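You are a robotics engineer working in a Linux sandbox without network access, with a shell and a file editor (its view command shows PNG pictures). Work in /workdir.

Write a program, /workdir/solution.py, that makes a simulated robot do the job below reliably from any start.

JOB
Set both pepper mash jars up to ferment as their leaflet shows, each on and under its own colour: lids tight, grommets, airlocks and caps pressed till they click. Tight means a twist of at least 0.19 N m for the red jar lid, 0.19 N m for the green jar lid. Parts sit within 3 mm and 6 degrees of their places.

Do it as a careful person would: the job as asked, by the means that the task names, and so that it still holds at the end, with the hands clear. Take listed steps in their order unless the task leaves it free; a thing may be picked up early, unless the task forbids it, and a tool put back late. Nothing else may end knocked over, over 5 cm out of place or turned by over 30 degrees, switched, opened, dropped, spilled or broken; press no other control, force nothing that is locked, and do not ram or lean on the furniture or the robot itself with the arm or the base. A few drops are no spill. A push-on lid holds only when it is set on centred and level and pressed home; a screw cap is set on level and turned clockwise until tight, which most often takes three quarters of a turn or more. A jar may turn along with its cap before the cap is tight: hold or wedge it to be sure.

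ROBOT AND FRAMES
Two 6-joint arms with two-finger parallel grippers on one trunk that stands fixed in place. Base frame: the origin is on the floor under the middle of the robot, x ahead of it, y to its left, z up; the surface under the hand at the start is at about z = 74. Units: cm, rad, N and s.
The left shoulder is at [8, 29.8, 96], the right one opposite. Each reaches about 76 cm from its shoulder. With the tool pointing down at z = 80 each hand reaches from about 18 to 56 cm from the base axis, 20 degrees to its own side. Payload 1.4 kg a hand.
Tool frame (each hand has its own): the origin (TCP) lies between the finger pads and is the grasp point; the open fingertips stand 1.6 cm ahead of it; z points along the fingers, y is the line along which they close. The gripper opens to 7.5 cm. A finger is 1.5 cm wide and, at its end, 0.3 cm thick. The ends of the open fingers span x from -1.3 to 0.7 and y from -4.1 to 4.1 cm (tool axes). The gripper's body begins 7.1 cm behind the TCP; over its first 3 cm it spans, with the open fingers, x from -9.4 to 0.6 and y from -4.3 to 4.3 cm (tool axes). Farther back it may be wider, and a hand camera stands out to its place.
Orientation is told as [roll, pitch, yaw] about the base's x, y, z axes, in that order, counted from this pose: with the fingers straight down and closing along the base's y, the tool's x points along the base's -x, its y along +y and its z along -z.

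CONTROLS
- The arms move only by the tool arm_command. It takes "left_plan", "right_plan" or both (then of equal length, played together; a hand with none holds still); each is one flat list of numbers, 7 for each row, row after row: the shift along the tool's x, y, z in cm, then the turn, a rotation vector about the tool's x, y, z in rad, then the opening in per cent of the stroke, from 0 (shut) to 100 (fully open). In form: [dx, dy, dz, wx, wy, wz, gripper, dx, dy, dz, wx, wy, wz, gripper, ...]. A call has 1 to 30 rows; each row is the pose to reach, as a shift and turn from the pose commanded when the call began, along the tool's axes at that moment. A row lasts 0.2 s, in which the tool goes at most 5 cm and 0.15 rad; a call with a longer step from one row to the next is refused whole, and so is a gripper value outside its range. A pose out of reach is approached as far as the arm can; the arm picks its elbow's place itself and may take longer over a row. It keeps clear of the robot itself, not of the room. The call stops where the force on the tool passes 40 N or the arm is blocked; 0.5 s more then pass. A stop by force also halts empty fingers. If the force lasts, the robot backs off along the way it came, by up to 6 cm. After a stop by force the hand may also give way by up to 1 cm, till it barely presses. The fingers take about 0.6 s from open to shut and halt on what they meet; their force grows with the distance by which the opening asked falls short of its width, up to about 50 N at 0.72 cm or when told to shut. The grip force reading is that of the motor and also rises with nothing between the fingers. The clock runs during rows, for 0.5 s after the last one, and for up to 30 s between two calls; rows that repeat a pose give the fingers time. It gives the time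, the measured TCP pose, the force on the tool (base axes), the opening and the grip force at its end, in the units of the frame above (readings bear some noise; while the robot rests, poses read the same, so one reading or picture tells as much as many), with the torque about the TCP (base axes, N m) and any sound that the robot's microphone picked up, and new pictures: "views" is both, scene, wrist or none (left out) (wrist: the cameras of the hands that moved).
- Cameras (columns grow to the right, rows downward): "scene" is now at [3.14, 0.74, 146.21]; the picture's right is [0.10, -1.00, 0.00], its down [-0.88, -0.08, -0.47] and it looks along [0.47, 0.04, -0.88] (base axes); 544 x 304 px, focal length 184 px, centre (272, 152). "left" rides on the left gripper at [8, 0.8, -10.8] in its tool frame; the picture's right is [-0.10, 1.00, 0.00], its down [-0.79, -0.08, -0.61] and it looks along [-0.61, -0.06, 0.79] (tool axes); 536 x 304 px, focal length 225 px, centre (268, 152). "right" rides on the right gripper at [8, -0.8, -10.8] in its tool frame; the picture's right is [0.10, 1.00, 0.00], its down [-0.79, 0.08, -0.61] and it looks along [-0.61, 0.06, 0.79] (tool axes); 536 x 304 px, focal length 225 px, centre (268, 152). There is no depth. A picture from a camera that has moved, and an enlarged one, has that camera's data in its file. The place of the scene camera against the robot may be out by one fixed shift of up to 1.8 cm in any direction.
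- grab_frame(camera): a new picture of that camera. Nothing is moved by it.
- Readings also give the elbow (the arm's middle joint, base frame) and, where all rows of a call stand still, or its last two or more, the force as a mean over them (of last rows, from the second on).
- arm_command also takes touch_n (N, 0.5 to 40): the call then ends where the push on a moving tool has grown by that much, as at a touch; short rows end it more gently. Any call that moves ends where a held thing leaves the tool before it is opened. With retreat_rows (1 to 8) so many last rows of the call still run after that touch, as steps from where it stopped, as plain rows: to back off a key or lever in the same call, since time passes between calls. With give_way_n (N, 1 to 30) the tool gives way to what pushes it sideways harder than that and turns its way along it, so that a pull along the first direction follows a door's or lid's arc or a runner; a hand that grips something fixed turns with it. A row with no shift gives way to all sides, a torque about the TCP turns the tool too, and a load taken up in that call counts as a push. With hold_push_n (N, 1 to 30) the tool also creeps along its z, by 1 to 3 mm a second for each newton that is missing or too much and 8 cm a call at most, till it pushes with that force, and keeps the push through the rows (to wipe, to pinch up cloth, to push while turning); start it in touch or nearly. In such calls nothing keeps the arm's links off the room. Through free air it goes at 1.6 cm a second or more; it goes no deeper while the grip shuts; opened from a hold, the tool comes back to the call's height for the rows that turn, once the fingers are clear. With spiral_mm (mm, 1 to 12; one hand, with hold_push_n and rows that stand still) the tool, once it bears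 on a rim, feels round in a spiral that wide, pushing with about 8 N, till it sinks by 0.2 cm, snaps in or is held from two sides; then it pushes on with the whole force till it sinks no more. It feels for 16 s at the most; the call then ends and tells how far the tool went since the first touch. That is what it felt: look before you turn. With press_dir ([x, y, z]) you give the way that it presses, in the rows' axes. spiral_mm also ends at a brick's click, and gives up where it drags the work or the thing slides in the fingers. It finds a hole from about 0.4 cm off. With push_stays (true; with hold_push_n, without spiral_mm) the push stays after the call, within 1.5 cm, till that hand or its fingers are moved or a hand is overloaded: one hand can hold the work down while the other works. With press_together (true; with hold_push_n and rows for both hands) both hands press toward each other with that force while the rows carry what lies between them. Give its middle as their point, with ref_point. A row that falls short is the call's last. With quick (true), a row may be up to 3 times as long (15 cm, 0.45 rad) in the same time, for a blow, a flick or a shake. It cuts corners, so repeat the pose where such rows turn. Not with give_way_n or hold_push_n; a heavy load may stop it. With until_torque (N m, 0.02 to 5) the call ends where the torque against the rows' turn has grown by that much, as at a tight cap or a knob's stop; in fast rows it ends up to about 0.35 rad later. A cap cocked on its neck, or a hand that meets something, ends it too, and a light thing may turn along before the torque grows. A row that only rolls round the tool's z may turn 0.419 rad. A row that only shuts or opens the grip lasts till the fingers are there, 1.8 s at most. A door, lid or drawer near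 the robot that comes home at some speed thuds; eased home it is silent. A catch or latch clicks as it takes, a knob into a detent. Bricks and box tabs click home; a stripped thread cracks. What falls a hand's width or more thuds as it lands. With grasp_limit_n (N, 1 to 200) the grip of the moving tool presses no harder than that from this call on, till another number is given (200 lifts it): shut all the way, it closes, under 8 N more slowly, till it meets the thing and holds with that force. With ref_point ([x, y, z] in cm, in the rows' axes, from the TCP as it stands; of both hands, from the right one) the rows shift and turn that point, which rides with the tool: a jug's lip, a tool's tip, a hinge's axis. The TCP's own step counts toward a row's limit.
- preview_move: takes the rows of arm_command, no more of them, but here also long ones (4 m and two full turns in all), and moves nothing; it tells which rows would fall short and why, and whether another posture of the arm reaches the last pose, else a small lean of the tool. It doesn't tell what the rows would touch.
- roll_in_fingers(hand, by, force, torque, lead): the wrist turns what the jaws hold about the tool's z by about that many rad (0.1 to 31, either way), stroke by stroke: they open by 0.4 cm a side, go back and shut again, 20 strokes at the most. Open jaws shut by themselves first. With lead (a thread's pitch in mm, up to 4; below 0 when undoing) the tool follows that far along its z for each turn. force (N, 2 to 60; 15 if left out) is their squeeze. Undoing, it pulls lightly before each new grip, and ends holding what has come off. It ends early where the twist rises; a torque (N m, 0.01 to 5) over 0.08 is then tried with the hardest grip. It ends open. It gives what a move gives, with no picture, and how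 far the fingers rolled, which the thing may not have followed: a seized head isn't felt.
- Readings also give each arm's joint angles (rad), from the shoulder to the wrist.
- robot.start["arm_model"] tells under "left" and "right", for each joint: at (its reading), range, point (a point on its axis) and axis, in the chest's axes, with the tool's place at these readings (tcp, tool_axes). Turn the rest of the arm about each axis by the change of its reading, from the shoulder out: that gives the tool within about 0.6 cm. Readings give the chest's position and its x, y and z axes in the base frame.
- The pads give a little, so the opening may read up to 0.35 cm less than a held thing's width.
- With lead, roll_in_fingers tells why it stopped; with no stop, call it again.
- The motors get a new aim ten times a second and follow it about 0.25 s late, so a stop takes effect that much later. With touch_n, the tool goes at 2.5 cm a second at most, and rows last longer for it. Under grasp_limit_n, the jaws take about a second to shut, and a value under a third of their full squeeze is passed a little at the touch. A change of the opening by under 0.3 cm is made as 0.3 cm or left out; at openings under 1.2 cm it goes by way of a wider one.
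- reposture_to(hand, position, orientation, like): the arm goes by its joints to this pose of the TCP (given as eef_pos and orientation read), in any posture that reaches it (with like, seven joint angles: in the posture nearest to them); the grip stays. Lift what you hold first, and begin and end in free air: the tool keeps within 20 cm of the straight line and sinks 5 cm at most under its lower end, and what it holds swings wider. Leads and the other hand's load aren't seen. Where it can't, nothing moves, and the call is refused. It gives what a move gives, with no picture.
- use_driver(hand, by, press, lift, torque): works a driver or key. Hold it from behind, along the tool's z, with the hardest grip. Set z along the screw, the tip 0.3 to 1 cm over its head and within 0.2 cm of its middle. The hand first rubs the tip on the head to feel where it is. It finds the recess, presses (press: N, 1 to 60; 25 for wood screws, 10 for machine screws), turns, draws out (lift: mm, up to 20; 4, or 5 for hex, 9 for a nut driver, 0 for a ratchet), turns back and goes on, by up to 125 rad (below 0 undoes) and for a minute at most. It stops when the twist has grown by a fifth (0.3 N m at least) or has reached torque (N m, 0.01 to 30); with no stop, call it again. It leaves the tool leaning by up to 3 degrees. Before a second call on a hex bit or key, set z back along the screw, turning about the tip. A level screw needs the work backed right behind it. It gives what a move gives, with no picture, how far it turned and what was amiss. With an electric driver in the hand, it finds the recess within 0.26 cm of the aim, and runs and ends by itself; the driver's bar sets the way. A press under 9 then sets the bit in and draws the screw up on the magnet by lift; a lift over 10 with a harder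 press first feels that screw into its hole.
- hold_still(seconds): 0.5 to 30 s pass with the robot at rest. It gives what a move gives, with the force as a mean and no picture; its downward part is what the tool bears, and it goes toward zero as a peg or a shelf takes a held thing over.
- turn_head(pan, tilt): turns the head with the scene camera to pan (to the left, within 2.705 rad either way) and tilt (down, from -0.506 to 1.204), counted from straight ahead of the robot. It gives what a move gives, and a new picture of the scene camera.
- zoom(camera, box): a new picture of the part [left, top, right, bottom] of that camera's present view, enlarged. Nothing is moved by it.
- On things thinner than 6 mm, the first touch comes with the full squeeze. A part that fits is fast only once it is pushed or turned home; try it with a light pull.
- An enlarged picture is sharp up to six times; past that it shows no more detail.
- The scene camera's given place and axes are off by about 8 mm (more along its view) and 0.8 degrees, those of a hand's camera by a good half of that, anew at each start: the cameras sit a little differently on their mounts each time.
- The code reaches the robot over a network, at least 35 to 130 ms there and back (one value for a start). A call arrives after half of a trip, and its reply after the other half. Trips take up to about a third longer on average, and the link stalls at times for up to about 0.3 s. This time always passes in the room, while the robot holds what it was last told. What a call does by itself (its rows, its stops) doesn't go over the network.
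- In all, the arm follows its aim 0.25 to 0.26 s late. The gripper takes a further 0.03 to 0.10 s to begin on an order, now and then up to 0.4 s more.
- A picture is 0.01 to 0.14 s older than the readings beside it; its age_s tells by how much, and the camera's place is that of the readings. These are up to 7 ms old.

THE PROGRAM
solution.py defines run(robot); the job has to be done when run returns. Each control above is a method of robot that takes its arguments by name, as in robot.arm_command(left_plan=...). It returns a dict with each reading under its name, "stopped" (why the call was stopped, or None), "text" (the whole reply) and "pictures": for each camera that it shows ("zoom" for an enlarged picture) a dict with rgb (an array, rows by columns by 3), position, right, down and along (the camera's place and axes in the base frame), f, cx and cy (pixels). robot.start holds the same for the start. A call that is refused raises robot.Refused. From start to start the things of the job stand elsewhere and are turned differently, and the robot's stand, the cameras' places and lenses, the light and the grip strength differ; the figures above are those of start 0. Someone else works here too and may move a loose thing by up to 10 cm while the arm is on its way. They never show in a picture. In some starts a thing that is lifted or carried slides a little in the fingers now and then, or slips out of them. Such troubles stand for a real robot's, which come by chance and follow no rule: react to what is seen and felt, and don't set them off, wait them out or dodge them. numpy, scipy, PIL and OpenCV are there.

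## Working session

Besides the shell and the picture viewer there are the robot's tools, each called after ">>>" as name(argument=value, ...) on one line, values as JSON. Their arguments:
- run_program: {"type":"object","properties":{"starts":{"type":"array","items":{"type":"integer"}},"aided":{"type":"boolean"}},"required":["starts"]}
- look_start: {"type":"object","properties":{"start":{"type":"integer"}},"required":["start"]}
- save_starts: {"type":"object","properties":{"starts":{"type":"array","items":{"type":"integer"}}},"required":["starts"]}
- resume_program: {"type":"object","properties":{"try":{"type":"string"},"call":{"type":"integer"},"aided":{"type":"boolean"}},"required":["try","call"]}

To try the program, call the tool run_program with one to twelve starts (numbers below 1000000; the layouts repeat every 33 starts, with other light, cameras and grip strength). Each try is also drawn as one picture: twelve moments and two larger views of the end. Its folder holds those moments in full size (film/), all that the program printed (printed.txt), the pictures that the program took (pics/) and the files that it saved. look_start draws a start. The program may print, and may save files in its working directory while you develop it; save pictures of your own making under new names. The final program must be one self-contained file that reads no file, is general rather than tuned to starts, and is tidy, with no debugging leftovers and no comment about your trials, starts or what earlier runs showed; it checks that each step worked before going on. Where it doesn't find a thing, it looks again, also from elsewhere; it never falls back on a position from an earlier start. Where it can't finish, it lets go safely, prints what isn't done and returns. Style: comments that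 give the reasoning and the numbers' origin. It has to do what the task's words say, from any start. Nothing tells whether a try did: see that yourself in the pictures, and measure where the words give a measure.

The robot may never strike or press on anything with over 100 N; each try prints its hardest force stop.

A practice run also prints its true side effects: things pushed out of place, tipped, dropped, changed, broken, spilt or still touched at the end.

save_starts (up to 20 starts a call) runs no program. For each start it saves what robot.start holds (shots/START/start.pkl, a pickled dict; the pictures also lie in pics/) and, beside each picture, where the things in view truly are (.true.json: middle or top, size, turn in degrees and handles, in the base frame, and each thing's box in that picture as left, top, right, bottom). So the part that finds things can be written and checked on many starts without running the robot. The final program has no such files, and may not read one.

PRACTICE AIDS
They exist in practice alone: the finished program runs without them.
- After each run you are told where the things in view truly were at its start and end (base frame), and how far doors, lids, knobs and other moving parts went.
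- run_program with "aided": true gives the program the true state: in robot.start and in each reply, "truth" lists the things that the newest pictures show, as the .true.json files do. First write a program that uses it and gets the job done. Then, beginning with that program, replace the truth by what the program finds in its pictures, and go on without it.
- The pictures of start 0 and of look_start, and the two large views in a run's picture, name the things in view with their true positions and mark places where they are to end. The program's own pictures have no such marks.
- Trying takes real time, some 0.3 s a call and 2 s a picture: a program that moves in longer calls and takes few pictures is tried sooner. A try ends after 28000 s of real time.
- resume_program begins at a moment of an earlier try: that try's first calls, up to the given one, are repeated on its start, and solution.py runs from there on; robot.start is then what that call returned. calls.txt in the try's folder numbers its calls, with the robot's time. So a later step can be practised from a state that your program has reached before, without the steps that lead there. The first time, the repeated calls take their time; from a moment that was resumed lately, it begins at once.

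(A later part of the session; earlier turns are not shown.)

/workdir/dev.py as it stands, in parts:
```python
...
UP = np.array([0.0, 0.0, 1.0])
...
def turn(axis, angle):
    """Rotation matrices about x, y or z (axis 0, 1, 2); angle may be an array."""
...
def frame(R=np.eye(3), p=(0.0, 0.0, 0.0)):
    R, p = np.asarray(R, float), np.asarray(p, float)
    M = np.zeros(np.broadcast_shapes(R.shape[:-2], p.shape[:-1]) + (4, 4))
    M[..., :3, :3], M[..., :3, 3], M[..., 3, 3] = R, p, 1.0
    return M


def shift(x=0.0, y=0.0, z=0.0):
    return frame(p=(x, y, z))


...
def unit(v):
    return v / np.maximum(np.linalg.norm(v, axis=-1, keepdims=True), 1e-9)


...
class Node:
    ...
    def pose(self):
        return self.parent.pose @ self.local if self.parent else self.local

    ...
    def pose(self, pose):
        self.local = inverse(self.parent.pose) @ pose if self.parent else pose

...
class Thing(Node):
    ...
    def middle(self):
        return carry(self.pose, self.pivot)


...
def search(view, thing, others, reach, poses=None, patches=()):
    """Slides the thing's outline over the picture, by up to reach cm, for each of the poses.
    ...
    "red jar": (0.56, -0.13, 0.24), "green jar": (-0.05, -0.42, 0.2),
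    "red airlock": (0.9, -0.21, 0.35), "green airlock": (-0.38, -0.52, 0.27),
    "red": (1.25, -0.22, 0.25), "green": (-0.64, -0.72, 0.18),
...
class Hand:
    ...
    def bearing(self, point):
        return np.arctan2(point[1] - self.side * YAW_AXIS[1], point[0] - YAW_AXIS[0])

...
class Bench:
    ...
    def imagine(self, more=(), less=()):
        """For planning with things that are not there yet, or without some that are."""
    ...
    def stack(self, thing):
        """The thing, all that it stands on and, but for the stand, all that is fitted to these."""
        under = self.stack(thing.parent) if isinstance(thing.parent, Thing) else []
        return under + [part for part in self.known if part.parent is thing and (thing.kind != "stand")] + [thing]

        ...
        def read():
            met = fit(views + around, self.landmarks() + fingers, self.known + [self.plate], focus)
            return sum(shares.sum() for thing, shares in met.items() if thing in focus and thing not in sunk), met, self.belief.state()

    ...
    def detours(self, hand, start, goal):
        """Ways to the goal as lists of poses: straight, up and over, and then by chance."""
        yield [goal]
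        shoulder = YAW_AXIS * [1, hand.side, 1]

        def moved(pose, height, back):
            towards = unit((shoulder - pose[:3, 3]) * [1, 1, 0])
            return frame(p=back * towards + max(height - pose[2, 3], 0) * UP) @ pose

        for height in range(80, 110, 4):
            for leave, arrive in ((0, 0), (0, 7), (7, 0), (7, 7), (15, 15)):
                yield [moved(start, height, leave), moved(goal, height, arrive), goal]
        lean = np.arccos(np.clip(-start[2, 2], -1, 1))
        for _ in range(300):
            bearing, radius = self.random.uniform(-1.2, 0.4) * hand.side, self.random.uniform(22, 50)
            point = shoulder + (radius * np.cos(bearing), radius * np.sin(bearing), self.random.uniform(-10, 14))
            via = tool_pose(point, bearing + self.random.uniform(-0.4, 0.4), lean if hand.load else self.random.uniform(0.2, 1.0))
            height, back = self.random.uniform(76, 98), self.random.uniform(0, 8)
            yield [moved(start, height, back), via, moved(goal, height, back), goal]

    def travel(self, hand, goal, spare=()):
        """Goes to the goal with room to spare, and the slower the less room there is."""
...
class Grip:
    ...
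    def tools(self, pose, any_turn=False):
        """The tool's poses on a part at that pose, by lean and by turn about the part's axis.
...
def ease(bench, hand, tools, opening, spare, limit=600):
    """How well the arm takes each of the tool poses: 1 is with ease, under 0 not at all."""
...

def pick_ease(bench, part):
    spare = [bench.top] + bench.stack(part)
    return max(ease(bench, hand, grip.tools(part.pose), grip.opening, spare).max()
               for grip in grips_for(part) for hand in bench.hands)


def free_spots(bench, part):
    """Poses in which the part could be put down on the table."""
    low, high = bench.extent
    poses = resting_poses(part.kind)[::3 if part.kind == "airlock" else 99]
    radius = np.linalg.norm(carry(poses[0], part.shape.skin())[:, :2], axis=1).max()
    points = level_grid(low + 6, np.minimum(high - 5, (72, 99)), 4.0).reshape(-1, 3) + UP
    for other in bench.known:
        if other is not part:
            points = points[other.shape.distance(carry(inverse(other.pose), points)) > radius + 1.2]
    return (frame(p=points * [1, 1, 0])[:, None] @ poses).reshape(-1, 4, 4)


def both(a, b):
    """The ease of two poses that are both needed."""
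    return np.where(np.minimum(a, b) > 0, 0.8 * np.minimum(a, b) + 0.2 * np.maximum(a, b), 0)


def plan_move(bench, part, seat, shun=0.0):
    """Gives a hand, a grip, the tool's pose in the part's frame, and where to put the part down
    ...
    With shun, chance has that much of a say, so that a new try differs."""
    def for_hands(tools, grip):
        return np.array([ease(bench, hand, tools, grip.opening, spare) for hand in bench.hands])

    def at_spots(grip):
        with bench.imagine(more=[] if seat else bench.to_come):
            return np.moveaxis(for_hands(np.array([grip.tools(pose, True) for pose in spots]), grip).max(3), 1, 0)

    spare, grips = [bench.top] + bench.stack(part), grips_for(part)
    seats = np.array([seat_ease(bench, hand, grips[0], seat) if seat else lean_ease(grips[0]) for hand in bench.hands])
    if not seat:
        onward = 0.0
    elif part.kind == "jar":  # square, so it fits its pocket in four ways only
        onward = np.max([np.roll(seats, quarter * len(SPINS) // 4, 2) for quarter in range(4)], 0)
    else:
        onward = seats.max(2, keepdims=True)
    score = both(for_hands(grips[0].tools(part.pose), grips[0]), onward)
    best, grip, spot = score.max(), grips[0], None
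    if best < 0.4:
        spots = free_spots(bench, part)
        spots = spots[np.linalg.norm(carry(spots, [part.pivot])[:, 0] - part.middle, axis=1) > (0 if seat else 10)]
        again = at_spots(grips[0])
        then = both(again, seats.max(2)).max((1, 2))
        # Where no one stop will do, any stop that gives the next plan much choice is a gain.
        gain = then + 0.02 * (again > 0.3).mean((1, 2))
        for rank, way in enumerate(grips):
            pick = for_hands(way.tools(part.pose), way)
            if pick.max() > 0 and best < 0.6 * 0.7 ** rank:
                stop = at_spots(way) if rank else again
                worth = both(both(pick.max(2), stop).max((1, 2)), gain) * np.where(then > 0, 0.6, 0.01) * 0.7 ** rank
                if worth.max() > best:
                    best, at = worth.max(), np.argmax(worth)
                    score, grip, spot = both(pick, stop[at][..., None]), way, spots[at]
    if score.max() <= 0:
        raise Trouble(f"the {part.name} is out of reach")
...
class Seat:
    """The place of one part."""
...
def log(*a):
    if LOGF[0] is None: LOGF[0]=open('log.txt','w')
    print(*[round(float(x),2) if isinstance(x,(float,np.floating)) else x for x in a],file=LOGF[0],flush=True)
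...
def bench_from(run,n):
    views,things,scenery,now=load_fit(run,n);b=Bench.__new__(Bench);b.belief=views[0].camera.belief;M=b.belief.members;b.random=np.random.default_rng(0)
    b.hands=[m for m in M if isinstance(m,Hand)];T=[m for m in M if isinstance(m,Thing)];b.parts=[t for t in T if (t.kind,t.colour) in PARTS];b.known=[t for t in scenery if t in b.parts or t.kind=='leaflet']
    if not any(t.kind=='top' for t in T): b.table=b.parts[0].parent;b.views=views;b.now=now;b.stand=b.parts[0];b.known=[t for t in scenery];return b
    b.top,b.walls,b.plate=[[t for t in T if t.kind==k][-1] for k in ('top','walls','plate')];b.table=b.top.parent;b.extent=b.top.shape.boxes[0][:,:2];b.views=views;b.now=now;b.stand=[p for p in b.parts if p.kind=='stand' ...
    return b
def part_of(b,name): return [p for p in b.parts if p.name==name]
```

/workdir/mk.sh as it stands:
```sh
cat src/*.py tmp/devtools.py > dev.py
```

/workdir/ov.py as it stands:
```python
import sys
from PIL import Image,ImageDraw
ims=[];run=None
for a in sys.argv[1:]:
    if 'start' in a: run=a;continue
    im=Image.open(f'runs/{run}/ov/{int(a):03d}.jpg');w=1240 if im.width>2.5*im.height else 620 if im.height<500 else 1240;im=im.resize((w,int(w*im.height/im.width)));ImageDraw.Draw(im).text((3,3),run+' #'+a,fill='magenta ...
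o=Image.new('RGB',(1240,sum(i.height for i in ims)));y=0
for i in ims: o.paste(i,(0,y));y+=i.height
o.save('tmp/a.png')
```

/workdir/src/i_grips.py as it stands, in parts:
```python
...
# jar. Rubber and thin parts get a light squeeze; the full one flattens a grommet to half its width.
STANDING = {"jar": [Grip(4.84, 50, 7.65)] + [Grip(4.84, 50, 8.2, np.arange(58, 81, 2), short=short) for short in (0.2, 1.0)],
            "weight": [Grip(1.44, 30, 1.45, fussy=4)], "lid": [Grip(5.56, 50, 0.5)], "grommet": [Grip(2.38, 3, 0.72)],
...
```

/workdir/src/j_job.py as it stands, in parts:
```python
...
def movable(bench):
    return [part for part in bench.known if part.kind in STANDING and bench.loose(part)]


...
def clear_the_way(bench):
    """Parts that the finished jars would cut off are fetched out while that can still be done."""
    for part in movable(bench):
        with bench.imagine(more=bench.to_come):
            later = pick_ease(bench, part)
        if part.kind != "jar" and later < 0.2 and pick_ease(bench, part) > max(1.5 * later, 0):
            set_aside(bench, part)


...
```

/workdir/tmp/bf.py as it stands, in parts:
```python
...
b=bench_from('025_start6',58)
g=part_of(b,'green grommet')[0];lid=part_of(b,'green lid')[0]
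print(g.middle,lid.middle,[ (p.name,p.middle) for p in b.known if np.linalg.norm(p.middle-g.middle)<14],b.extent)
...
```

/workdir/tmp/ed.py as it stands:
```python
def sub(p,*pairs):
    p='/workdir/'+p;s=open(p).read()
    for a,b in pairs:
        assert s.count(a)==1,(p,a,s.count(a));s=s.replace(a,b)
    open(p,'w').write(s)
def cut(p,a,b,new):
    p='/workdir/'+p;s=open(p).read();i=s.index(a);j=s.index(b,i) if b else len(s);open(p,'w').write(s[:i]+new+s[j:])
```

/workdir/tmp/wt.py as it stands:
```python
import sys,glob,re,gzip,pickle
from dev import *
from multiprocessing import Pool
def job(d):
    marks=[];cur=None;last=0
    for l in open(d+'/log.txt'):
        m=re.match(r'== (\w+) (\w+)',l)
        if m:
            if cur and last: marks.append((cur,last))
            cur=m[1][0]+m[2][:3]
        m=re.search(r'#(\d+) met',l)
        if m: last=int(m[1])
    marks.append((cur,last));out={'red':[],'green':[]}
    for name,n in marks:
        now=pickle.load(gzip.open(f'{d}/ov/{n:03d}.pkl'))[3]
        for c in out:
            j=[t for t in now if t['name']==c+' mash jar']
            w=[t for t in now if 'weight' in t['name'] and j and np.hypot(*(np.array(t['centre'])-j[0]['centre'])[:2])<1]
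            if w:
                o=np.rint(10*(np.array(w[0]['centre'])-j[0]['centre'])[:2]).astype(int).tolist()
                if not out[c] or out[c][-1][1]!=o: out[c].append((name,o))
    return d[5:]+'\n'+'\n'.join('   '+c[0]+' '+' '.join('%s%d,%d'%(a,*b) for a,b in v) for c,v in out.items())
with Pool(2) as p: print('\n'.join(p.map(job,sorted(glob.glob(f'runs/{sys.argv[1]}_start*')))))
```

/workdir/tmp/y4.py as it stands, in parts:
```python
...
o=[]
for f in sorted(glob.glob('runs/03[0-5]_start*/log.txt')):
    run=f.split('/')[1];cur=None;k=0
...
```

View /workdir/runs/038_start25/film.png

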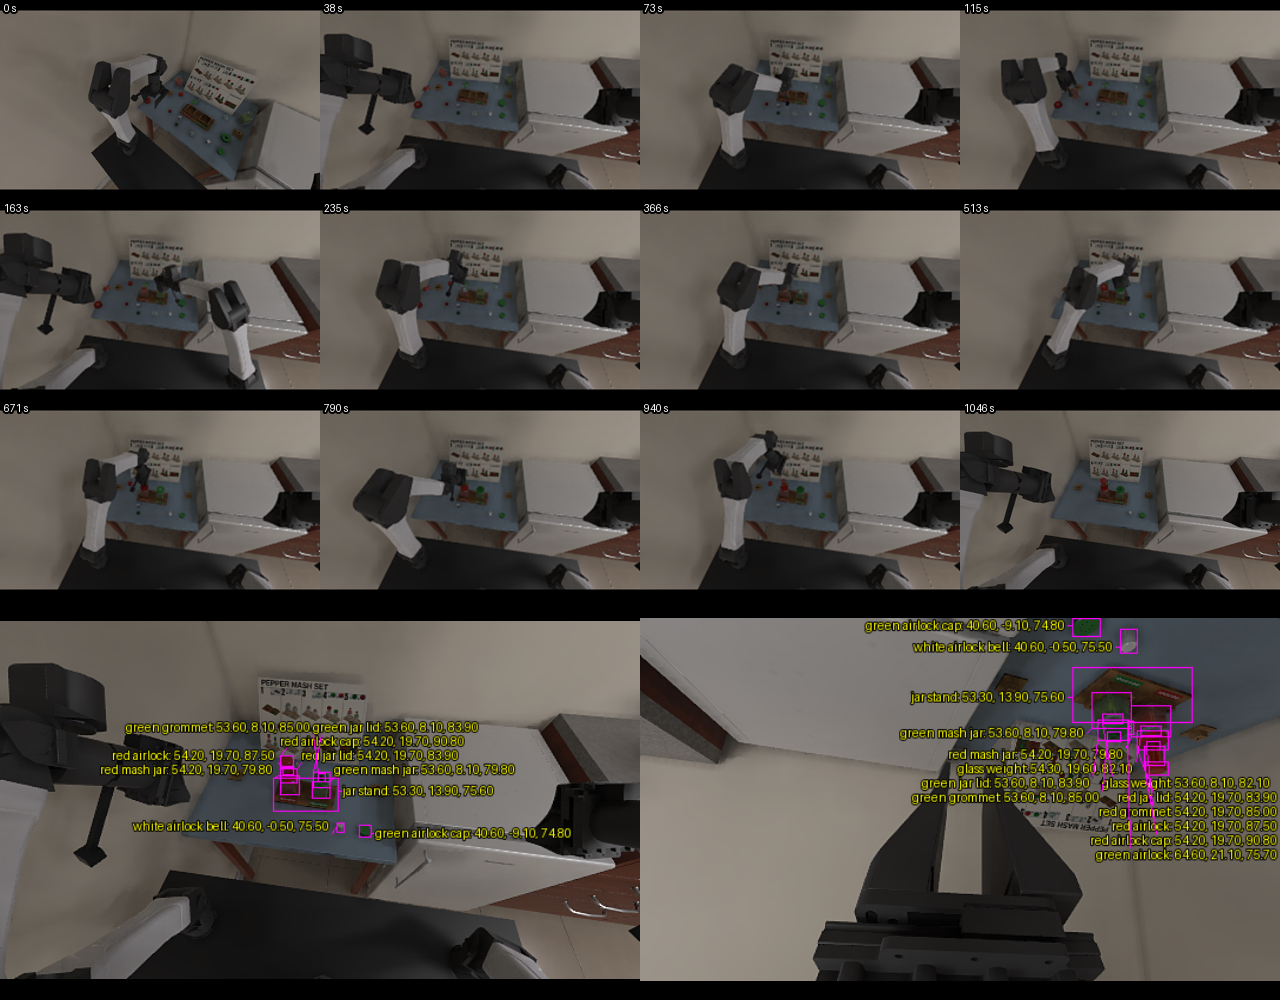

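```bash
cd /workdir && cat > tmp/x.py <<'EOF'
from ed import *
sub('src/h_bench.py',
('''        def moved(pose, height, back):
            towards = unit((shoulder - pose[:3, 3]) * [1, 1, 0])
            return frame(p=back * towards + max(height - pose[2, 3], 0) * UP) @ pose
''','''        def moved(pose, height, back, aside=0.0):
            away = turn(2, hand.bearing(pose[:3, 3])) @ (-back, aside, max(height - pose[2, 3], 0))
            return frame(p=away) @ pose
'''),
('''        for _ in range(300):''','''        for attempt in range(400):'''),
('''            height, back = self.random.uniform(76, 98), self.random.uniform(0, 8)
            yield [moved(start, height, back), via, moved(goal, height, back), goal]
''','''            height, back = self.random.uniform(76, 98), self.random.uniform(0, 8)
            aside = self.random.uniform(-14, 14) * (attempt % 2)  # round a jar, where over it is out of reach
            yield [moved(start, height, back, aside), via, moved(goal, height, back, aside), goal]
'''))
sub('src/i_grips.py',
('''def pick_ease(bench, part):
    spare = [bench.top] + bench.stack(part)
    return max(ease(bench, hand, grip.tools(part.pose), grip.opening, spare).max()
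               for grip in grips_for(part) for hand in bench.hands)
''','''def pick_ease(bench, part, lifts=(0,)):
    """The ease of the best grip on the part, which must also allow the lifts."""
    spare = [bench.top] + bench.stack(part)
    return max(np.min([ease(bench, hand, shift(z=lift) @ grip.tools(part.pose), grip.opening, spare) for lift in lifts], 0).max()
               for grip in grips_for(part) for hand in bench.hands)
'''))
sub('src/j_job.py',
('''            later = pick_ease(bench, part)
        if part.kind != "jar" and later < 0.2 and pick_ease(bench, part) > max(1.5 * later, 0):''',
'''            later = pick_ease(bench, part, (0, 7))
        if part.kind != "jar" and later < 0.25 and pick_ease(bench, part, (0, 7)) > max(1.5 * later, 0):'''))
EOF
PYTHONPATH=tmp python3 tmp/x.py && sh mk.sh && cat > tmp/z5.py <<'EOF'
from dev import *
import dev
b=bench_from('038_start25',135);h=b.hands[0];p=part_of(b,'green airlock')[0]
seat=Seat('green',part_of(b,'green grommet')[0],'airlock',1.5,.9,-.2,-.15)
hand,grip,hold,spot=plan_move(b,p,seat);tool=p.pose@hold;spare=[b.top,p]
class Done(Exception): pass
def fol(path): raise Done(len(path))
h.follow=fol
for k in range(6):
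    t=time.time()
    try: b.travel(h,shift(z=3.64)@tool,spare)
    except (Done,Trouble) as e: print(repr(e),time.time()-t)
import glob,json
for d in sorted(glob.glob('runs/03[28]_start*')):
    n=int(open(d+'/log.txt').readline().split('#')[1].split()[0]);b=bench_from(d[5:],n+1);t=time.time();o=[]
    for p in movable(b):
        if p.kind=='jar': continue
        with b.imagine(more=b.to_come): l0,l1=pick_ease(b,p),pick_ease(b,p,(0,7))
        if l1<.4:
            n0,n1=pick_ease(b,p),pick_ease(b,p,(0,7));o.append('%s %s old %.2f/%.2f%s new %.2f/%.2f%s'%(p.name,p.middle[:2].round(),l0,n0,'*'*int(l0<.2 and n0>max(1.5*l0,0)),l1,n1,'*'*int(l1<.25 and n1>max(1.5*l1,0))))
    print(d[5:],'%.0fs'%(time.time()-t),' | '.join(o))
EOF
./py tmp/z5.py
```

```text
Done(25) 5.496229887008667
Trouble('no free way for the left hand') 9.276916742324829
Done(34) 7.560590744018555
Done(41) 7.210304260253906
Done(33) 9.476417541503906
Done(27) 1.959052562713623
032_start135 4s 
032_start68 5s red airlock [48. 52.] old 0.14/0.14 new 0.14/0.14 | green airlock [ 61. -19.] old 0.20/0.20 new 0.20/0.20 | bell [64.  6.] old -0.01/0.95* new -0.02/0.93*
032_start70 6s 
032_start71 5s 
032_start73 5s 
032_start77 4s 
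032_start80 5s red cap [50. 44.] old 0.17/0.17 new 0.17/0.17 | red airlock [42. 45.] old 0.12/0.12 new 0.12/0.12 | weight [ 73. -17.] old 0.20/0.20 new 0.04/0.04 | bell [64.  9.] old -0.01/0.95* new -0.05/0.95*
032_start81 4s bell [ 75. -21.] old 0.03/0.03 new -0.07/-0.07
032_start82 4s red airlock [67. 34.] old 0.50/0.50 new 0.30/0.30
032_start83 6s 
032_start84 4s 
032_start85 5s green grommet [59.  7.] old 0.29/0.94 new 0.29/0.94
038_start20 5s red airlock [54. 40.] old 0.62/0.62 new 0.19/0.19
038_start22 5s 
038_start24 4s weight [80. 42.] old -0.03/-0.03 new -0.03/-0.03
038_start25 4s 
```

```bash
cd /workdir && cat > tmp/x.py <<'EOF'
from ed import *
cut('src/i_grips.py','def pick_ease(','def free_spots(','''def grip_ease(bench, part, grip):
    """The ease of each hand, lean and turn on the part. A pose that can be left neither upwards nor backwards is a last resort."""
    spare, tools, scores = [bench.top] + bench.stack(part), grip.tools(part.pose), []
    for hand in bench.hands:
        score = ease(bench, hand, tools, grip.opening, spare)
        good = score > 0.1
        exits = ease(bench, hand, np.array([shift(z=8) @ tools[good], tools[good] @ shift(z=-8)]), grip.opening, spare)
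        score[good] = np.minimum(score[good], 0.1 + np.maximum(exits.max(0), 0))
        scores.append(score)
    return np.array(scores)


def pick_ease(bench, part):
    return max(grip_ease(bench, part, grip).max() for grip in grips_for(part))


''')
sub('src/i_grips.py',
('''    def for_hands(tools, grip):
        return np.array([ease(bench, hand, tools, grip.opening, spare) for hand in bench.hands])

    def at_spots(grip):
        with bench.imagine(more=[] if seat else bench.to_come):
            return np.moveaxis(for_hands(np.array([grip.tools(pose, True) for pose in spots]), grip).max(3), 1, 0)
''','''    def at_spots(grip):
        tools = np.array([grip.tools(pose, True) for pose in spots])
        with bench.imagine(more=[] if seat else bench.to_come):
            return np.stack([ease(bench, hand, tools, grip.opening, spare).max(2) for hand in bench.hands], 1)
'''),
('score = both(for_hands(grips[0].tools(part.pose), grips[0]), onward)','score = both(grip_ease(bench, part, grips[0]), onward)'),
('pick = for_hands(way.tools(part.pose), way)','pick = grip_ease(bench, part, way) * (1 - min(shun, 0.9) * bench.random.random())'))
sub('src/j_job.py',
('''            later = pick_ease(bench, part, (0, 7))
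        if part.kind != "jar" and later < 0.25 and pick_ease(bench, part, (0, 7)) > max(1.5 * later, 0):''',
'''            later = pick_ease(bench, part)
        if part.kind != "jar" and later < 0.2 and pick_ease(bench, part) > max(1.5 * later, 0):'''))
EOF
PYTHONPATH=tmp python3 tmp/x.py && sh mk.sh && cat > tmp/z5.py <<'EOF'
from dev import *
import dev
b=bench_from('038_start25',135);h=b.hands[0];p=part_of(b,'green airlock')[0]
seat=Seat('green',part_of(b,'green grommet')[0],'airlock',1.5,.9,-.2,-.15)
print([grip_ease(b,p,g).max() for g in grips_for(p)])
hand,grip,hold,spot=plan_move(b,p,seat);tool=p.pose@hold;spare=[b.top,p];print(plan_move.last,hand.name,tool)
class Done(Exception): pass
def fol(path): raise Done(len(path))
h=hand;h.follow=fol
for k in range(3):
    t=time.time()
    try: b.travel(h,shift(z=3.64)@tool,spare)
    except (Done,Trouble) as e: print(repr(e),time.time()-t)
import glob,json
for d in sorted(glob.glob('runs/03[28]_start*')):
    n=int(open(d+'/log.txt').readline().split('#')[1].split()[0]);b=bench_from(d[5:],n+1);t=time.time();o=[]
    for p in movable(b):
        if p.kind=='jar': continue
        with b.imagine(more=b.to_come): l0=pick_ease(b,p)
        if l0<.5:
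            n0=pick_ease(b,p);o.append('%s %s %.2f/%.2f%s'%(p.name,p.middle[:2].round(),l0,n0,'*'*int(l0<.2 and n0>max(1.5*l0,0))))
    print(d[5:],'%.0fs'%(time.time()-t),' | '.join(o))
EOF
./py tmp/z5.py; grep -n -A45 "== green jar" runs/038_start20/log.txt | cut -c1-150 | head -70
```

```text
[np.float64(0.1), np.float64(0.4673827581115755), np.float64(-7.571105795217094e-05), np.float64(0.11771407996382151)]
(np.float64(0.5738577154125187), np.float64(-59.99999999999999), 1, np.float64(0.9997892008724771)) left [[-0.83  0.36  0.42 63.43]
 [ 0.25  0.92 -0.3  21.68]
 [-0.5  -0.14 -0.86 76.78]
 [ 0.    0.    0.    1.  ]]
Done(26) 0.7024068832397461
Done(32) 1.1254987716674805
Done(28) 1.918058156967163
032_start135 2s 
032_start68 3s red airlock [48. 52.] 0.14/0.14 | green airlock [ 61. -19.] 0.20/0.20 | bell [64.  6.] -0.01/0.95*
032_start70 4s 
032_start71 3s 
032_start73 4s 
032_start77 3s 
032_start80 3s red cap [50. 44.] 0.17/0.17 | red airlock [42. 45.] 0.12/0.12 | weight [ 73. -17.] 0.10/0.10 | bell [64.  9.] -0.01/0.95*
032_start81 3s bell [ 75. -21.] 0.03/0.03
032_start82 2s red airlock [67. 34.] 0.50/0.50
032_start83 4s 
032_start84 3s 
032_start85 4s green grommet [59.  7.] 0.29/0.94
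038_start20 4s red airlock [54. 40.] 0.20/0.20
038_start22 4s 
038_start24 2s green cap [ 41. -16.] 0.48/0.48 | green airlock [68. -6.] 0.49/0.49 | weight [80. 42.] -0.03/-0.03
038_start25 3s 
14:== green jar t79 call 65
15-  pick green jar [ 74.35 -25.19  78.57] right [ 0.83 55.    0.    0.98] #25
16-    jar yaw-hand: est 6.0 true 2.1
17-    jar yaw-hand lifted: est 3.8 true 2.1
18-    picked gap 4.73 hold err [-0.02 -0.02 -0.06  0.58 -0.02  2.23] t104
19-  at seat right lean 55 gap 4.73 stroke 0 r 61
20-  look t110 est [-0.29  0.17] z 4.39 tilt 0.7 | true [-0.16  0.01] z 4.30 tilt 0/0 #30 met 0.62 0.81
21-  look t112 est [-0.11  0.08] z 3.59 tilt 0.4 | true [ 0.04 -0.09] z 3.50 tilt 1/0 #31 met 0.66 0.83
22-  look t120 est [0.02 0.07] z 3.57 tilt 0.3 | true [ 0.14 -0.09] z 3.40 tilt 1/0 #32 met 0.66 0.85
23-  look t122 est [0.09 0.06] z 3.62 tilt 0.3 | true [ 0.24 -0.09] z 3.50 tilt 1/0 #33 met 0.70 0.86
24-  sunk(aim 0, 2) False t125 est [-0.03 -0.1 ] z 2.98 tilt 0.4  
25-  look t126 est [-0.16  0.11] z 3.59 tilt 0.5 | true [0.04 0.01] z 3.40 tilt 1/0 #34 met 0.68 0.82
26-  look t134 est [0.07 0.15] z 3.77 tilt 0.6 | true [0.24 0.01] z 3.60 tilt 1/0 #35 met 0.68 0.85
27-  look t138 est [0.05 0.09] z 3.77 tilt 0.5 | true [0.24 0.01] z 3.60 tilt 1/0 #36 met 0.68 0.84
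28-  sunk(aim 1, 2) False t142 est [0.11 0.02] z 3.28 tilt 0.8  
29-  look t143 est [-0.09 -0.12] z 3.44 tilt 0.3 | true [ 0.14 -0.29] z 3.30 tilt 1/0 #37 met 0.68 0.80
30-  look t146 est [0.1  0.04] z 3.60 tilt 0.4 | true [ 0.34 -0.09] z 3.40 tilt 1/0 #38 met 0.68 0.88
31-  sunk(aim 0, 2) False t150 est [-0.03 -0.14] z 3.04 tilt 0.4  
32-  look t151 est [-0.24  0.06] z 3.40 tilt 0.9 | true [-0.06 -0.09] z 3.20 tilt 1/0 #39 met 0.69 0.85
33-  look t161 est [0.09 0.11] z 3.86 tilt 0.6 | true [0.24 0.01] z 3.70 tilt 1/0 #40 met 0.70 0.86
34-  look t164 est [0.08 0.14] z 3.85 tilt 0.6 | true [0.24 0.01] z 3.60 tilt 1/0 #41 met 0.72 0.86
35-  sunk(aim 4, 2) False t172 est [-0.03 -0.12] z 3.14 tilt 0.5  
36-  look t174 est [-0.07  0.01] z 3.70 tilt 0.3 | true [ 0.14 -0.09] z 3.60 tilt 1/0 #42 met 0.69 0.85
37-  look t177 est [0.11 0.15] z 3.87 tilt 0.4 | true [0.34 0.01] z 3.70 tilt 1/0 #43 met 0.72 0.85
38-  look t179 est [0.14 0.15] z 3.90 tilt 0.5 | true [0.34 0.01] z 3.70 tilt 1/0 #44 met 0.73 0.85
39-  sunk(aim 0, 2) False t182 est [0.09 0.11] z 3.29 tilt 0.1  
40-  look t184 est [-0.15 -0.09] z 3.32 tilt 0.6 | true [ 0.14 -0.19] z 3.20 tilt 0/0 #45 met 0.71 0.80
41-  look t193 est [0.04 0.04] z 3.44 tilt 0.2 | true [ 0.24 -0.09] z 3.30 tilt 1/0 #46 met 0.71 0.86
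42-  sunk(aim 0, 1) False t195 est [ 0.02 -0.04] z 3.22 tilt 0.1  
43-  look t197 est [-0.12  0.03] z 3.65 tilt 0.5 | true [ 0.04 -0.09] z 3.50 tilt 1/0 #47 met 0.70 0.85
44-  look t200 est [0.07 0.01] z 3.36 tilt 0.5 | true [ 0.24 -0.09] z 3.20 tilt 1/0 #48 met 0.71 0.88
45-  look t204 est [0.13 0.03] z 3.57 tilt 0.6 | true [ 0.34 -0.09] z 3.40 tilt 1/0 #49 met 0.72 0.88
46-  sunk(aim 2, 2) False t209 est [ 0.14 -0.01] z 3.26 tilt 0.6  
47-  look t210 est [-0.1  -0.03] z 3.63 tilt 0.4 | true [ 0.14 -0.09] z 3.50 tilt 1/0 #50 met 0.69 0.84
48-  look t215 est [0.05 0.14] z 3.67 tilt 0.4 | true [0.24 0.01] z 3.50 tilt 1/0 #51 met 0.70 0.78
49-  sunk(aim 0, 2) False t218 est [-0.16 -0.  ] z 3.12 tilt 0.5  
50-  look t219 est [-0.13 -0.09] z 3.42 tilt 0.6 | true [ 0.04 -0.19] z 3.30 tilt 0/0 #52 met 0.73 0.82
51-  look t222 est [ 0.06 -0.07] z 3.47 tilt 0.4 | true [ 0.24 -0.19] z 3.30 tilt 1/0 #53 met 0.72 0.86
52-  sunk(aim 0, 2) False t225 est [-0.03 -0.19] z 3.06 tilt 0.5  
53-  look t227 est [-0.22  0.01] z 3.55 tilt 0.5 | true [ 0.04 -0.09] z 3.40 tilt 1/0 #54 met 0.70 0.84
54-  look t233 est [0.21 0.2 ] z 3.84 tilt 0.7 | true [0.44 0.11] z 3.60 tilt 1/0 #55 met 0.71 0.86
55-  sunk(aim 0, 2) False t236 est [0.   0.03] z 3.09 tilt 0.2  
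56-  look t237 est [-0.19 -0.03] z 3.39 tilt 0.7 | true [ 0.04 -0.09] z 3.20 tilt 1/0 #56 met 0.71 0.85
57-  look t242 est [-0.04  0.04] z 3.80 tilt 0.8 | true [ 0.14 -0.09] z 3.60 tilt 1/0 #57 met 0.71 0.80
58-  sunk(aim 0, 2) False t245 est [-0.14 -0.03] z 3.12 tilt 0.4  
59-  look t246 est [-0.24 -0.09] z 3.33 tilt 0.7 | true [-0.06 -0.19] z 3.20 tilt 1/0 #58 met 0.72 0.84
--
69:== green jar t290 call 288
70-  pick green jar [41.96 21.65 78.57] left [ 1.35 35.    0.    0.98] #67
71-    jar yaw-hand: est 11.9 true 11.8
72-    jar yaw-hand lifted: est 12.0 true 11.8
73-    picked gap 4.69 hold err [-0.01  0.05  0.06  0.63 -0.1   0.02] t313
74-  at seat left lean 34 gap 4.69 stroke 0 r 59
75-  look t319 est [-0.1  -0.03] z 4.13 tilt 1.0 | true [-0.16 -0.09] z 4.00 tilt 1/0 #72 met 0.67 0.79
76-  look t321 est [0.03 0.33] z 3.31 tilt 0.7 | true [0.04 0.31] z 3.20 tilt 0/0 #73 met 0.69 0.76
77-  look t324 est [0.08 0.13] z 3.41 tilt 0.9 | true [0.04 0.11] z 3.30 tilt 1/0 #74 met 0.68 0.79
78-  look t327 est [0.21 0.  ] z 3.81 tilt 1.2 | true [ 0.14 -0.09] z 3.70 tilt 1/0 #75 met 0.65 0.77
79-  sunk(aim 0, 4) True t332 est [0.02 0.01] z 2.35 tilt 1.3  
80-  look t337 est [-0.03  0.1 ] z 1.26 tilt 0.3 | true [-0.06  0.11] z 1.20 tilt 0/0 #76 met 0.63 0.77
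81-== red weight t337 call 333
82-  pick weight [43.6  -3.32 75.09] left [ 0.94 30.    0.    0.92] #76
83-    picked gap 1.33 hold err [ 0.    0.01 -0.11  0.37  0.23 -0.3 ] t354
84-  at seat left lean 30 gap 1.33 stroke 0 r 56
85-  look t359 est [-0.17 -0.13] z 10.52 tilt 0.6 | true [-0.2 -0.1] z 10.40 tilt 0/0 #81 met 0.79 0.65
86-  look t362 est [-0.04 -0.08] z 10.19 tilt 0.2 | true [-0.1 -0.1] z 10.10 tilt 0/0 #82 met 0.72 0.66
87-  look t366 est [-0.05  0.08] z 9.16 tilt 0.1 | true [-0.1  0.1] z 9.10 tilt 0/0 #83 met 0.74 0.68
88-  look t370 est [ 0.06 -0.01] z 9.37 tilt 0.5 | true [0. 0.] z 9.30 tilt 1/0 #84 met 0.77 0.69
89-  sunk(aim 0, 1) True t372 est [-0.2   0.04] z 8.24 tilt 0.9  
90-  look t374 est [0.04 0.02] z 5.87 tilt 0.3 | true [0. 0.] z 5.80 tilt 0/0 #85 met 0.77 0.83
91-  before release t374 est [0.04 0.02] z 5.87 tilt 0.3 | true [0. 0.] z 5.80 tilt 0/0 #85 met -1.00 -1.00
```

```bash
cd /workdir && ./py ov.py 038_start20 30 33 41
```

```text
(no output)
```

View /workdir/tmp/a.png

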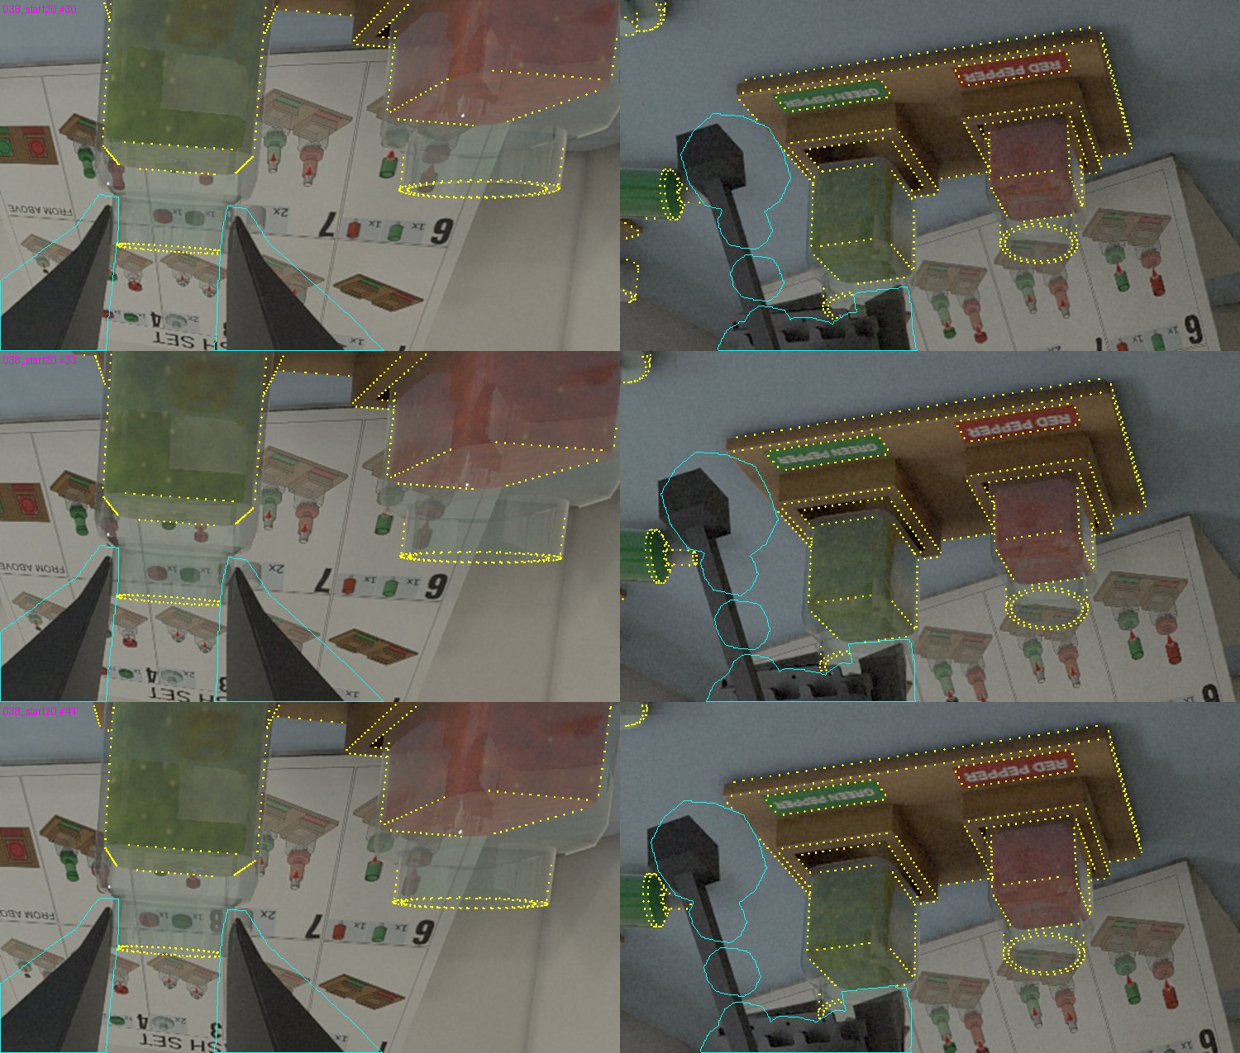

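```bash
cd /workdir && cat > tmp/z6.py <<'EOF'
import glob,re,sys,numpy as np,collections
R=collections.defaultdict(list)
for d in sorted(glob.glob('runs/03[0-9]_start*')+glob.glob('runs/04*_start*')):
    try: L=open(d+'/log.txt').read()
    except: continue
    for blk in re.split(r'\n(?=== )',L):
        m=re.match(r'== (red|green) (\w+)',blk)
        s=re.search(r'at seat (\w+) lean (\d+)',blk)
        if not m or not s: continue
        body=blk[s.end():].split('at seat')[0]
        lk=re.findall(r'look t\d+ est \[\s*(\S+)\s+(\S+?)\s*\] z (\S+) .*true \[\s*(\S+)\s+(\S+?)\s*\] z (\S+)',body)
        if len(lk)<2: continue
        a=np.array(lk,float)[1:-1] if len(lk)>2 else np.array(lk,float)
        e=np.median(a[:,:3]-a[:,3:],0)
        R[m[2]].append((int(s[2]),np.hypot(*e[:2]),body.count('sunk('),e[2],e[0],e[1]))
for k,v in R.items():
    v=np.array(v)
    for lo,hi in ((0,20),(21,32),(33,42),(43,52),(53,62),(63,90)):
        u=v[(v[:,0]>=lo)&(v[:,0]<=hi)]
        if len(u): print('%-8s lean %d-%d n %2d bias rms %.2f max %.2f  mean xy %.2f %.2f z %.2f pecks mean %.1f max %d'%(k,lo,hi,len(u),np.sqrt((u[:,1]**2).mean()),u[:,1].max(),u[:,4].mean(),u[:,5].mean(),u[:,3].mean(),u[:,2].mean(),u[:,2].max()))
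EOF
./py tmp/z6.py; ./py tmp/wt.py 038
```

```text
jar      lean 0-20 n 14 bias rms 0.08 max 0.13  mean xy 0.02 0.00 z 0.07 pecks mean 1.0 max 1
jar      lean 21-32 n 14 bias rms 0.07 max 0.14  mean xy 0.01 0.02 z 0.05 pecks mean 1.1 max 2
jar      lean 33-42 n 27 bias rms 0.14 max 0.57  mean xy -0.03 0.02 z 0.10 pecks mean 1.3 max 8
jar      lean 43-52 n 23 bias rms 0.14 max 0.27  mean xy -0.03 -0.02 z 0.12 pecks mean 2.3 max 14
jar      lean 53-62 n 13 bias rms 0.14 max 0.26  mean xy -0.02 0.03 z 0.10 pecks mean 2.2 max 14
weight   lean 0-20 n 12 bias rms 0.08 max 0.16  mean xy -0.02 0.01 z 0.14 pecks mean 1.0 max 1
weight   lean 21-32 n 17 bias rms 0.07 max 0.12  mean xy -0.00 -0.01 z 0.12 pecks mean 1.0 max 1
weight   lean 33-42 n 36 bias rms 0.07 max 0.16  mean xy -0.01 0.00 z 0.16 pecks mean 1.0 max 1
weight   lean 43-52 n 13 bias rms 0.07 max 0.11  mean xy -0.01 0.00 z 0.18 pecks mean 1.0 max 1
weight   lean 53-62 n  1 bias rms 0.07 max 0.07  mean xy -0.07 -0.02 z 0.17 pecks mean 1.0 max 1
lid      lean 0-20 n  8 bias rms 0.03 max 0.04  mean xy -0.00 0.00 z 0.01 pecks mean 0.9 max 1
lid      lean 21-32 n 17 bias rms 0.06 max 0.16  mean xy -0.01 -0.01 z 0.04 pecks mean 0.8 max 2
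lid      lean 33-42 n 26 bias rms 0.08 max 0.18  mean xy -0.04 -0.01 z 0.05 pecks mean 1.0 max 7
lid      lean 43-52 n 12 bias rms 0.02 max 0.04  mean xy -0.00 0.00 z 0.02 pecks mean 1.3 max 4
grommet  lean 0-20 n  7 bias rms 0.06 max 0.11  mean xy -0.01 0.01 z 0.04 pecks mean 1.0 max 1
grommet  lean 21-32 n  9 bias rms 0.08 max 0.13  mean xy 0.04 -0.01 z 0.01 pecks mean 1.1 max 2
grommet  lean 33-42 n 10 bias rms 0.06 max 0.09  mean xy 0.02 0.01 z 0.03 pecks mean 1.3 max 3
grommet  lean 43-52 n  4 bias rms 0.06 max 0.08  mean xy 0.00 -0.02 z 0.05 pecks mean 1.0 max 1
airlock  lean 53-62 n  1 bias rms 0.08 max 0.08  mean xy -0.08 0.02 z -0.12 pecks mean 1.0 max 1
airlock  lean 63-90 n 28 bias rms 0.06 max 0.10  mean xy 0.00 0.02 z -0.07 pecks mean 1.0 max 1
bell     lean 0-20 n  1 bias rms 0.06 max 0.06  mean xy 0.02 0.06 z -0.06 pecks mean 1.0 max 1
bell     lean 21-32 n  6 bias rms 0.06 max 0.08  mean xy 0.02 0.00 z -0.02 pecks mean 1.0 max 1
bell     lean 33-42 n  8 bias rms 0.09 max 0.16  mean xy -0.01 -0.05 z -0.00 pecks mean 1.0 max 1
bell     lean 43-52 n  9 bias rms 0.06 max 0.09  mean xy -0.04 -0.01 z -0.02 pecks mean 1.0 max 1
bell     lean 53-62 n  5 bias rms 0.05 max 0.08  mean xy 0.02 -0.01 z 0.01 pecks mean 1.0 max 1
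cap      lean 0-20 n  1 bias rms 0.11 max 0.11  mean xy 0.10 -0.05 z 0.02 pecks mean 1.0 max 1
cap      lean 21-32 n  8 bias rms 0.07 max 0.09  mean xy -0.03 -0.02 z -0.01 pecks mean 1.0 max 1
cap      lean 33-42 n 13 bias rms 0.06 max 0.09  mean xy -0.01 -0.01 z 0.01 pecks mean 1.1 max 2
cap      lean 43-52 n  6 bias rms 0.06 max 0.09  mean xy -0.03 -0.01 z 0.02 pecks mean 1.0 max 1
cap      lean 53-62 n  1 bias rms 0.03 max 0.03  mean xy 0.02 0.02 z 0.04 pecks mean 1.0 max 1
038_start20
   r rwei0,0 rlid0,1
   g gwei0,0
038_start22
   r rwei0,0 rlid2,0
   g gwei-1,0 glid0,0 ggro-1,-1 gair-1,0
038_start24
   r rwei0,0 rlid0,1 ggro0,0 rair0,1
   g gwei-2,1 glid1,2 rgro0,2
038_start25
   r rwei1,-1 rlid2,-1 rgro1,-1 ggro2,-1 rair1,-1
   g gwei0,0 rlid-1,0 glid0,0
```

```bash
cd /workdir && sed -i 's/"jar": \[Grip(4.84, 50, 7.65)\]/"jar": [Grip(4.84, 50, 7.65, fussy=6)]/' src/i_grips.py && sh mk.sh && awk '/== red lid/,/== red grommet/' runs/038_start22/log.txt | cut -c1-170; awk '/== green weight t357/,/== red lid/' runs/038_start24/log.txt | cut -c1-170; cat tmp/e10.py
```

```text
== red lid t226 call 228
  pick red lid [36.59  9.33 74.86] left [ 0.91 40.    0.    0.89] #61
    picked gap 5.43 hold err [ 0.    0.01  0.04  0.39  0.54 -0.09] t252
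  at seat left lean 39 gap 5.43 stroke 84 r 59
  look t257 est [ 0.1 -0.6] z 11.76 tilt 1.3 | true [ 0.2 -0.6] z 11.60 tilt 1/0 yaw -75 -101 #66 met 0.89 0.38
  look t261 est [-0.16  0.06] z 9.15 tilt 0.4 | true [-0.1  0. ] z 9.10 tilt 1/0 yaw -75 -101 #67 met 0.94 0.55
  look t262 est [-0.08  0.02] z 9.20 tilt 0.2 | true [0. 0.] z 9.10 tilt 1/0 yaw -75 -101 #68 met 0.93 0.48
  lid held t262 est [-0.08  0.02] z 9.20 tilt 0.2 | true [0. 0.] z 9.10 tilt 1/0 yaw -75 -101 #68 met -1.00 -1.00
  set on
    twist 13 15 12 12 13 13 13 13 10 14 16 z 8.21
  look t284 est [-0.02 -0.  ] z 8.30 tilt 0.0 | true [0. 0.] z 8.30 tilt 0/0 yaw -160 -102 #70 met 0.72 0.72
    twist 15 11 17 12 13 15 12 19 11 16 14 z 8.02
  look t305 est [-0.03  0.  ] z 8.21 tilt 0.0 | true [0. 0.] z 8.20 tilt 0/0 yaw 118 -102 #71 met 0.74 0.67
    twist 17 18 13 14 10 12 13 12 16 12 19 z 7.91
  look t325 est [-0.04 -0.02] z 8.11 tilt 0.0 | true [0. 0.] z 8.10 tilt 0/0 yaw 34 -102 #72 met 0.80 0.72
    twist 13 15 10 13 14 13 13 12 11 15 13 z 7.89
  look t346 est [-0.03 -0.  ] z 8.01 tilt 0.0 | true [0. 0.] z 8.00 tilt 0/0 yaw -50 -102 #73 met 0.74 0.68
    twist 17 11 15 9 14 13 12 13 19 15 13 z 7.78
  look t367 est [-0.02 -0.  ] z 7.91 tilt 0.0 | true [0. 0.] z 7.90 tilt 0/0 yaw -134 -102 #74 met 0.74 0.74
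    twist 16 9 19 13 14 15 13 13 8 16 17 z 7.66
  look t387 est [-0.03  0.  ] z 7.83 tilt 0.0 | true [0. 0.] z 7.90 tilt 0/0 yaw 142 -103 #75 met 0.77 0.70
    twist 20 26 22 25 34 34 38 38 42 50 z 7.62
  look t408 est [-0.03  0.  ] z 7.80 tilt 0.0 | true [0. 0.] z 7.80 tilt 0/0 yaw 101 -105 #76 met 0.92 0.61
== green lid t408 call 390
  pick green lid [ 43.4  -14.79  74.88] left [ 0.95 40.    0.    0.95] #76
    picked gap 5.48 hold err [-0.09  0.07 -0.1   0.92  0.51  0.2 ] t425
  at seat left lean 39 gap 5.48 stroke 60 r 61
  look t430 est [-0.31 -0.16] z 10.65 tilt 0.7 | true [-0.2 -0.1] z 10.60 tilt 0/0 yaw -44 -102 #81 met 0.95 0.47
  look t433 est [ 0.02 -0.15] z 10.02 tilt 0.3 | true [ 0.1 -0.1] z 10.00 tilt 0/0 yaw -44 -102 #82 met 0.95 0.54
  look t435 est [-0.13  0.  ] z 8.99 tilt 0.9 | true [-0.1  0.1] z 8.90 tilt 1/0 yaw -44 -102 #83 met 0.93 0.59
  look t437 est [-0.08  0.04] z 9.26 tilt 0.7 | true [-0.1  0.1] z 9.20 tilt 1/0 yaw -44 -102 #84 met 0.94 0.59
  look t439 est [-0.17  0.1 ] z 9.27 tilt 1.0 | true [-0.1  0.2] z 9.20 tilt 1/0 yaw -44 -102 #85 met 0.91 0.54
  look t442 est [-0.08  0.05] z 9.68 tilt 0.3 | true [0.  0.1] z 9.60 tilt 0/0 yaw -44 -102 #86 met 0.96 0.46
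  lid held t442 est [-0.08  0.05] z 9.68 tilt 0.3 | true [0.  0.1] z 9.60 tilt 0/0 yaw -44 -102 #86 met -1.00 -1.00
  set on
    twist 15 16 12 9 11 15 10 14 z 8.20
  look t461 est [-0.02 -0.02] z 8.34 tilt 0.0 | true [0. 0.] z 8.30 tilt 0/0 yaw -104 -103 #88 met 0.77 0.51
    twist 16 17 15 13 11 11 16 15 z 8.08
  look t478 est [-0.02 -0.02] z 8.28 tilt 0.0 | true [0. 0.] z 8.30 tilt 0/0 yaw -163 -103 #89 met 0.79 0.50
    twist 16 16 12 13 14 16 11 14 z 7.99
  look t496 est [-0.02 -0.02] z 8.21 tilt 0.0 | true [0. 0.] z 8.20 tilt 0/0 yaw 137 -103 #90 met 0.80 0.47
    twist 12 13 12 13 16 19 15 13 z 7.97
  look t513 est [-0.02 -0.02] z 8.15 tilt 0.0 | true [0. 0.] z 8.10 tilt 0/0 yaw 77 -104 #91 met 0.80 0.51
    twist 17 20 14 11 15 15 16 18 z 7.87
  look t530 est [-0.04 -0.02] z 8.09 tilt 0.0 | true [0. 0.] z 8.10 tilt 0/0 yaw 17 -103 #92 met 0.74 0.47
    twist 12 12 17 14 14 16 15 12 z 7.81
  look t547 est [-0.03  0.  ] z 8.01 tilt 0.0 | true [0. 0.] z 8.00 tilt 0/0 yaw -42 -103 #93 met 0.82 0.41
    twist 15 15 10 12 11 17 16 15 z 7.72
  look t564 est [-0.04 -0.01] z 7.95 tilt 0.0 | true [0. 0.] z 7.90 tilt 0/0 yaw -102 -104 #94 met 0.81 0.46
    twist 15 12 15 13 19 13 11 15 z 7.65
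  look t580 est [-0.02 -0.02] z 7.88 tilt 0.0 | true [0. 0.] z 7.90 tilt 0/0 yaw -163 -104 #95 met 0.76 0.43
    twist 18 12 12 11 19 30 30 34 42 47 z 7.56
  look t601 est [-0.03  0.  ] z 7.80 tilt 0.0 | true [0. 0.] z 7.80 tilt 0/0 yaw 140 -105 #96 met 0.79 0.44
== red grommet t601 call 571
== green weight t357 call 301
  pick weight [73.94 42.11 75.07] left [ 0.7  50.    0.    0.91] #91
    picked gap 1.34 hold err [-0.14 -0.05 -0.43 -0.1   0.03 -0.08] t380
  pick weight [35.3  -8.32 75.07] left [ 2.77 30.    0.    0.91] #96
    picked gap 1.33 hold err [ 0.02  0.02 -0.09 -0.06  1.04 -0.04] t407
  at seat left lean 29 gap 1.33 stroke 0 r 57
  look t412 est [-0.22 -0.09] z 10.60 tilt 0.6 | true [-0.3 -0.1] z 10.50 tilt 1/0 #101 met 0.76 0.66
  look t414 est [-0.19  0.  ] z 9.21 tilt 0.5 | true [-0.3  0. ] z 9.10 tilt 1/0 #102 met 0.75 0.66
  look t422 est [0.05 0.03] z 9.65 tilt 0.5 | true [0. 0.] z 9.60 tilt 0/0 #103 met 0.75 0.70
  sunk(aim 0, 2) True t425 est [-0.15  0.07] z 8.34 tilt 0.6  
  look t427 est [-0.14  0.02] z 5.85 tilt 0.3 | true [-0.2  0. ] z 5.80 tilt 0/0 #104 met 0.78 0.79
  look t429 est [-0.04  0.08] z 5.85 tilt 0.2 | true [-0.1  0.1] z 5.80 tilt 0/0 #105 met 0.77 0.80
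  look t431 est [-0.09  0.05] z 5.85 tilt 0.2 | true [-0.2  0.1] z 5.80 tilt 0/0 #106 met 0.80 0.79
  look t433 est [-0.06  0.04] z 5.84 tilt 0.2 | true [-0.2  0.1] z 5.80 tilt 0/0 #107 met 0.80 0.80
  before release t433 est [-0.06  0.04] z 5.84 tilt 0.2 | true [-0.2  0.1] z 5.80 tilt 0/0 #107 met -1.00 -1.00
  look t438 est [-0.07  0.06] z 5.84 tilt 0.0 | true [-0.2  0.1] z 5.80 tilt 0/0 #108 met 0.74 0.62
== red lid t438 call 376
# trace the weight through the lid step
LAST=[None]
_send2=Hand.send
def send2(s,aims,**o):
    try: return _send2(s,aims,**o)
    finally:
        w=W[0]
        if w and w.seat.kind=='lid' and w.hand is s and np.linalg.norm(s.pose[:3,3]-w.seat.host.middle)<9:
            s.robot.grab_frame(camera='scene');j=truth_of(w.seat.host)
            t=[t for t in SPY[0].now if 'weight' in t['name'] and np.hypot(*(np.array(t['centre'])-j['centre'])[:2])<1]
            st=[t for t in SPY[0].now if t['name']=='jar stand'][0]
            x=(j['centre'],j['yaw'],j['tilt'],t and t[0]['centre'],t and t[0]['yaw'],st['centre'][:2],st['yaw'])
            who=[f.name for f in traceback.extract_stack()[:-1] if f.name not in('g','move','send','send2','rel')][-3:]
            log('   W' if x!=LAST[0] else '   w',SPY[0].calls,who,*x,'F',s.force.round(0));LAST[0]=x
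Hand.send=send2
STEPS[3:]=[]
```

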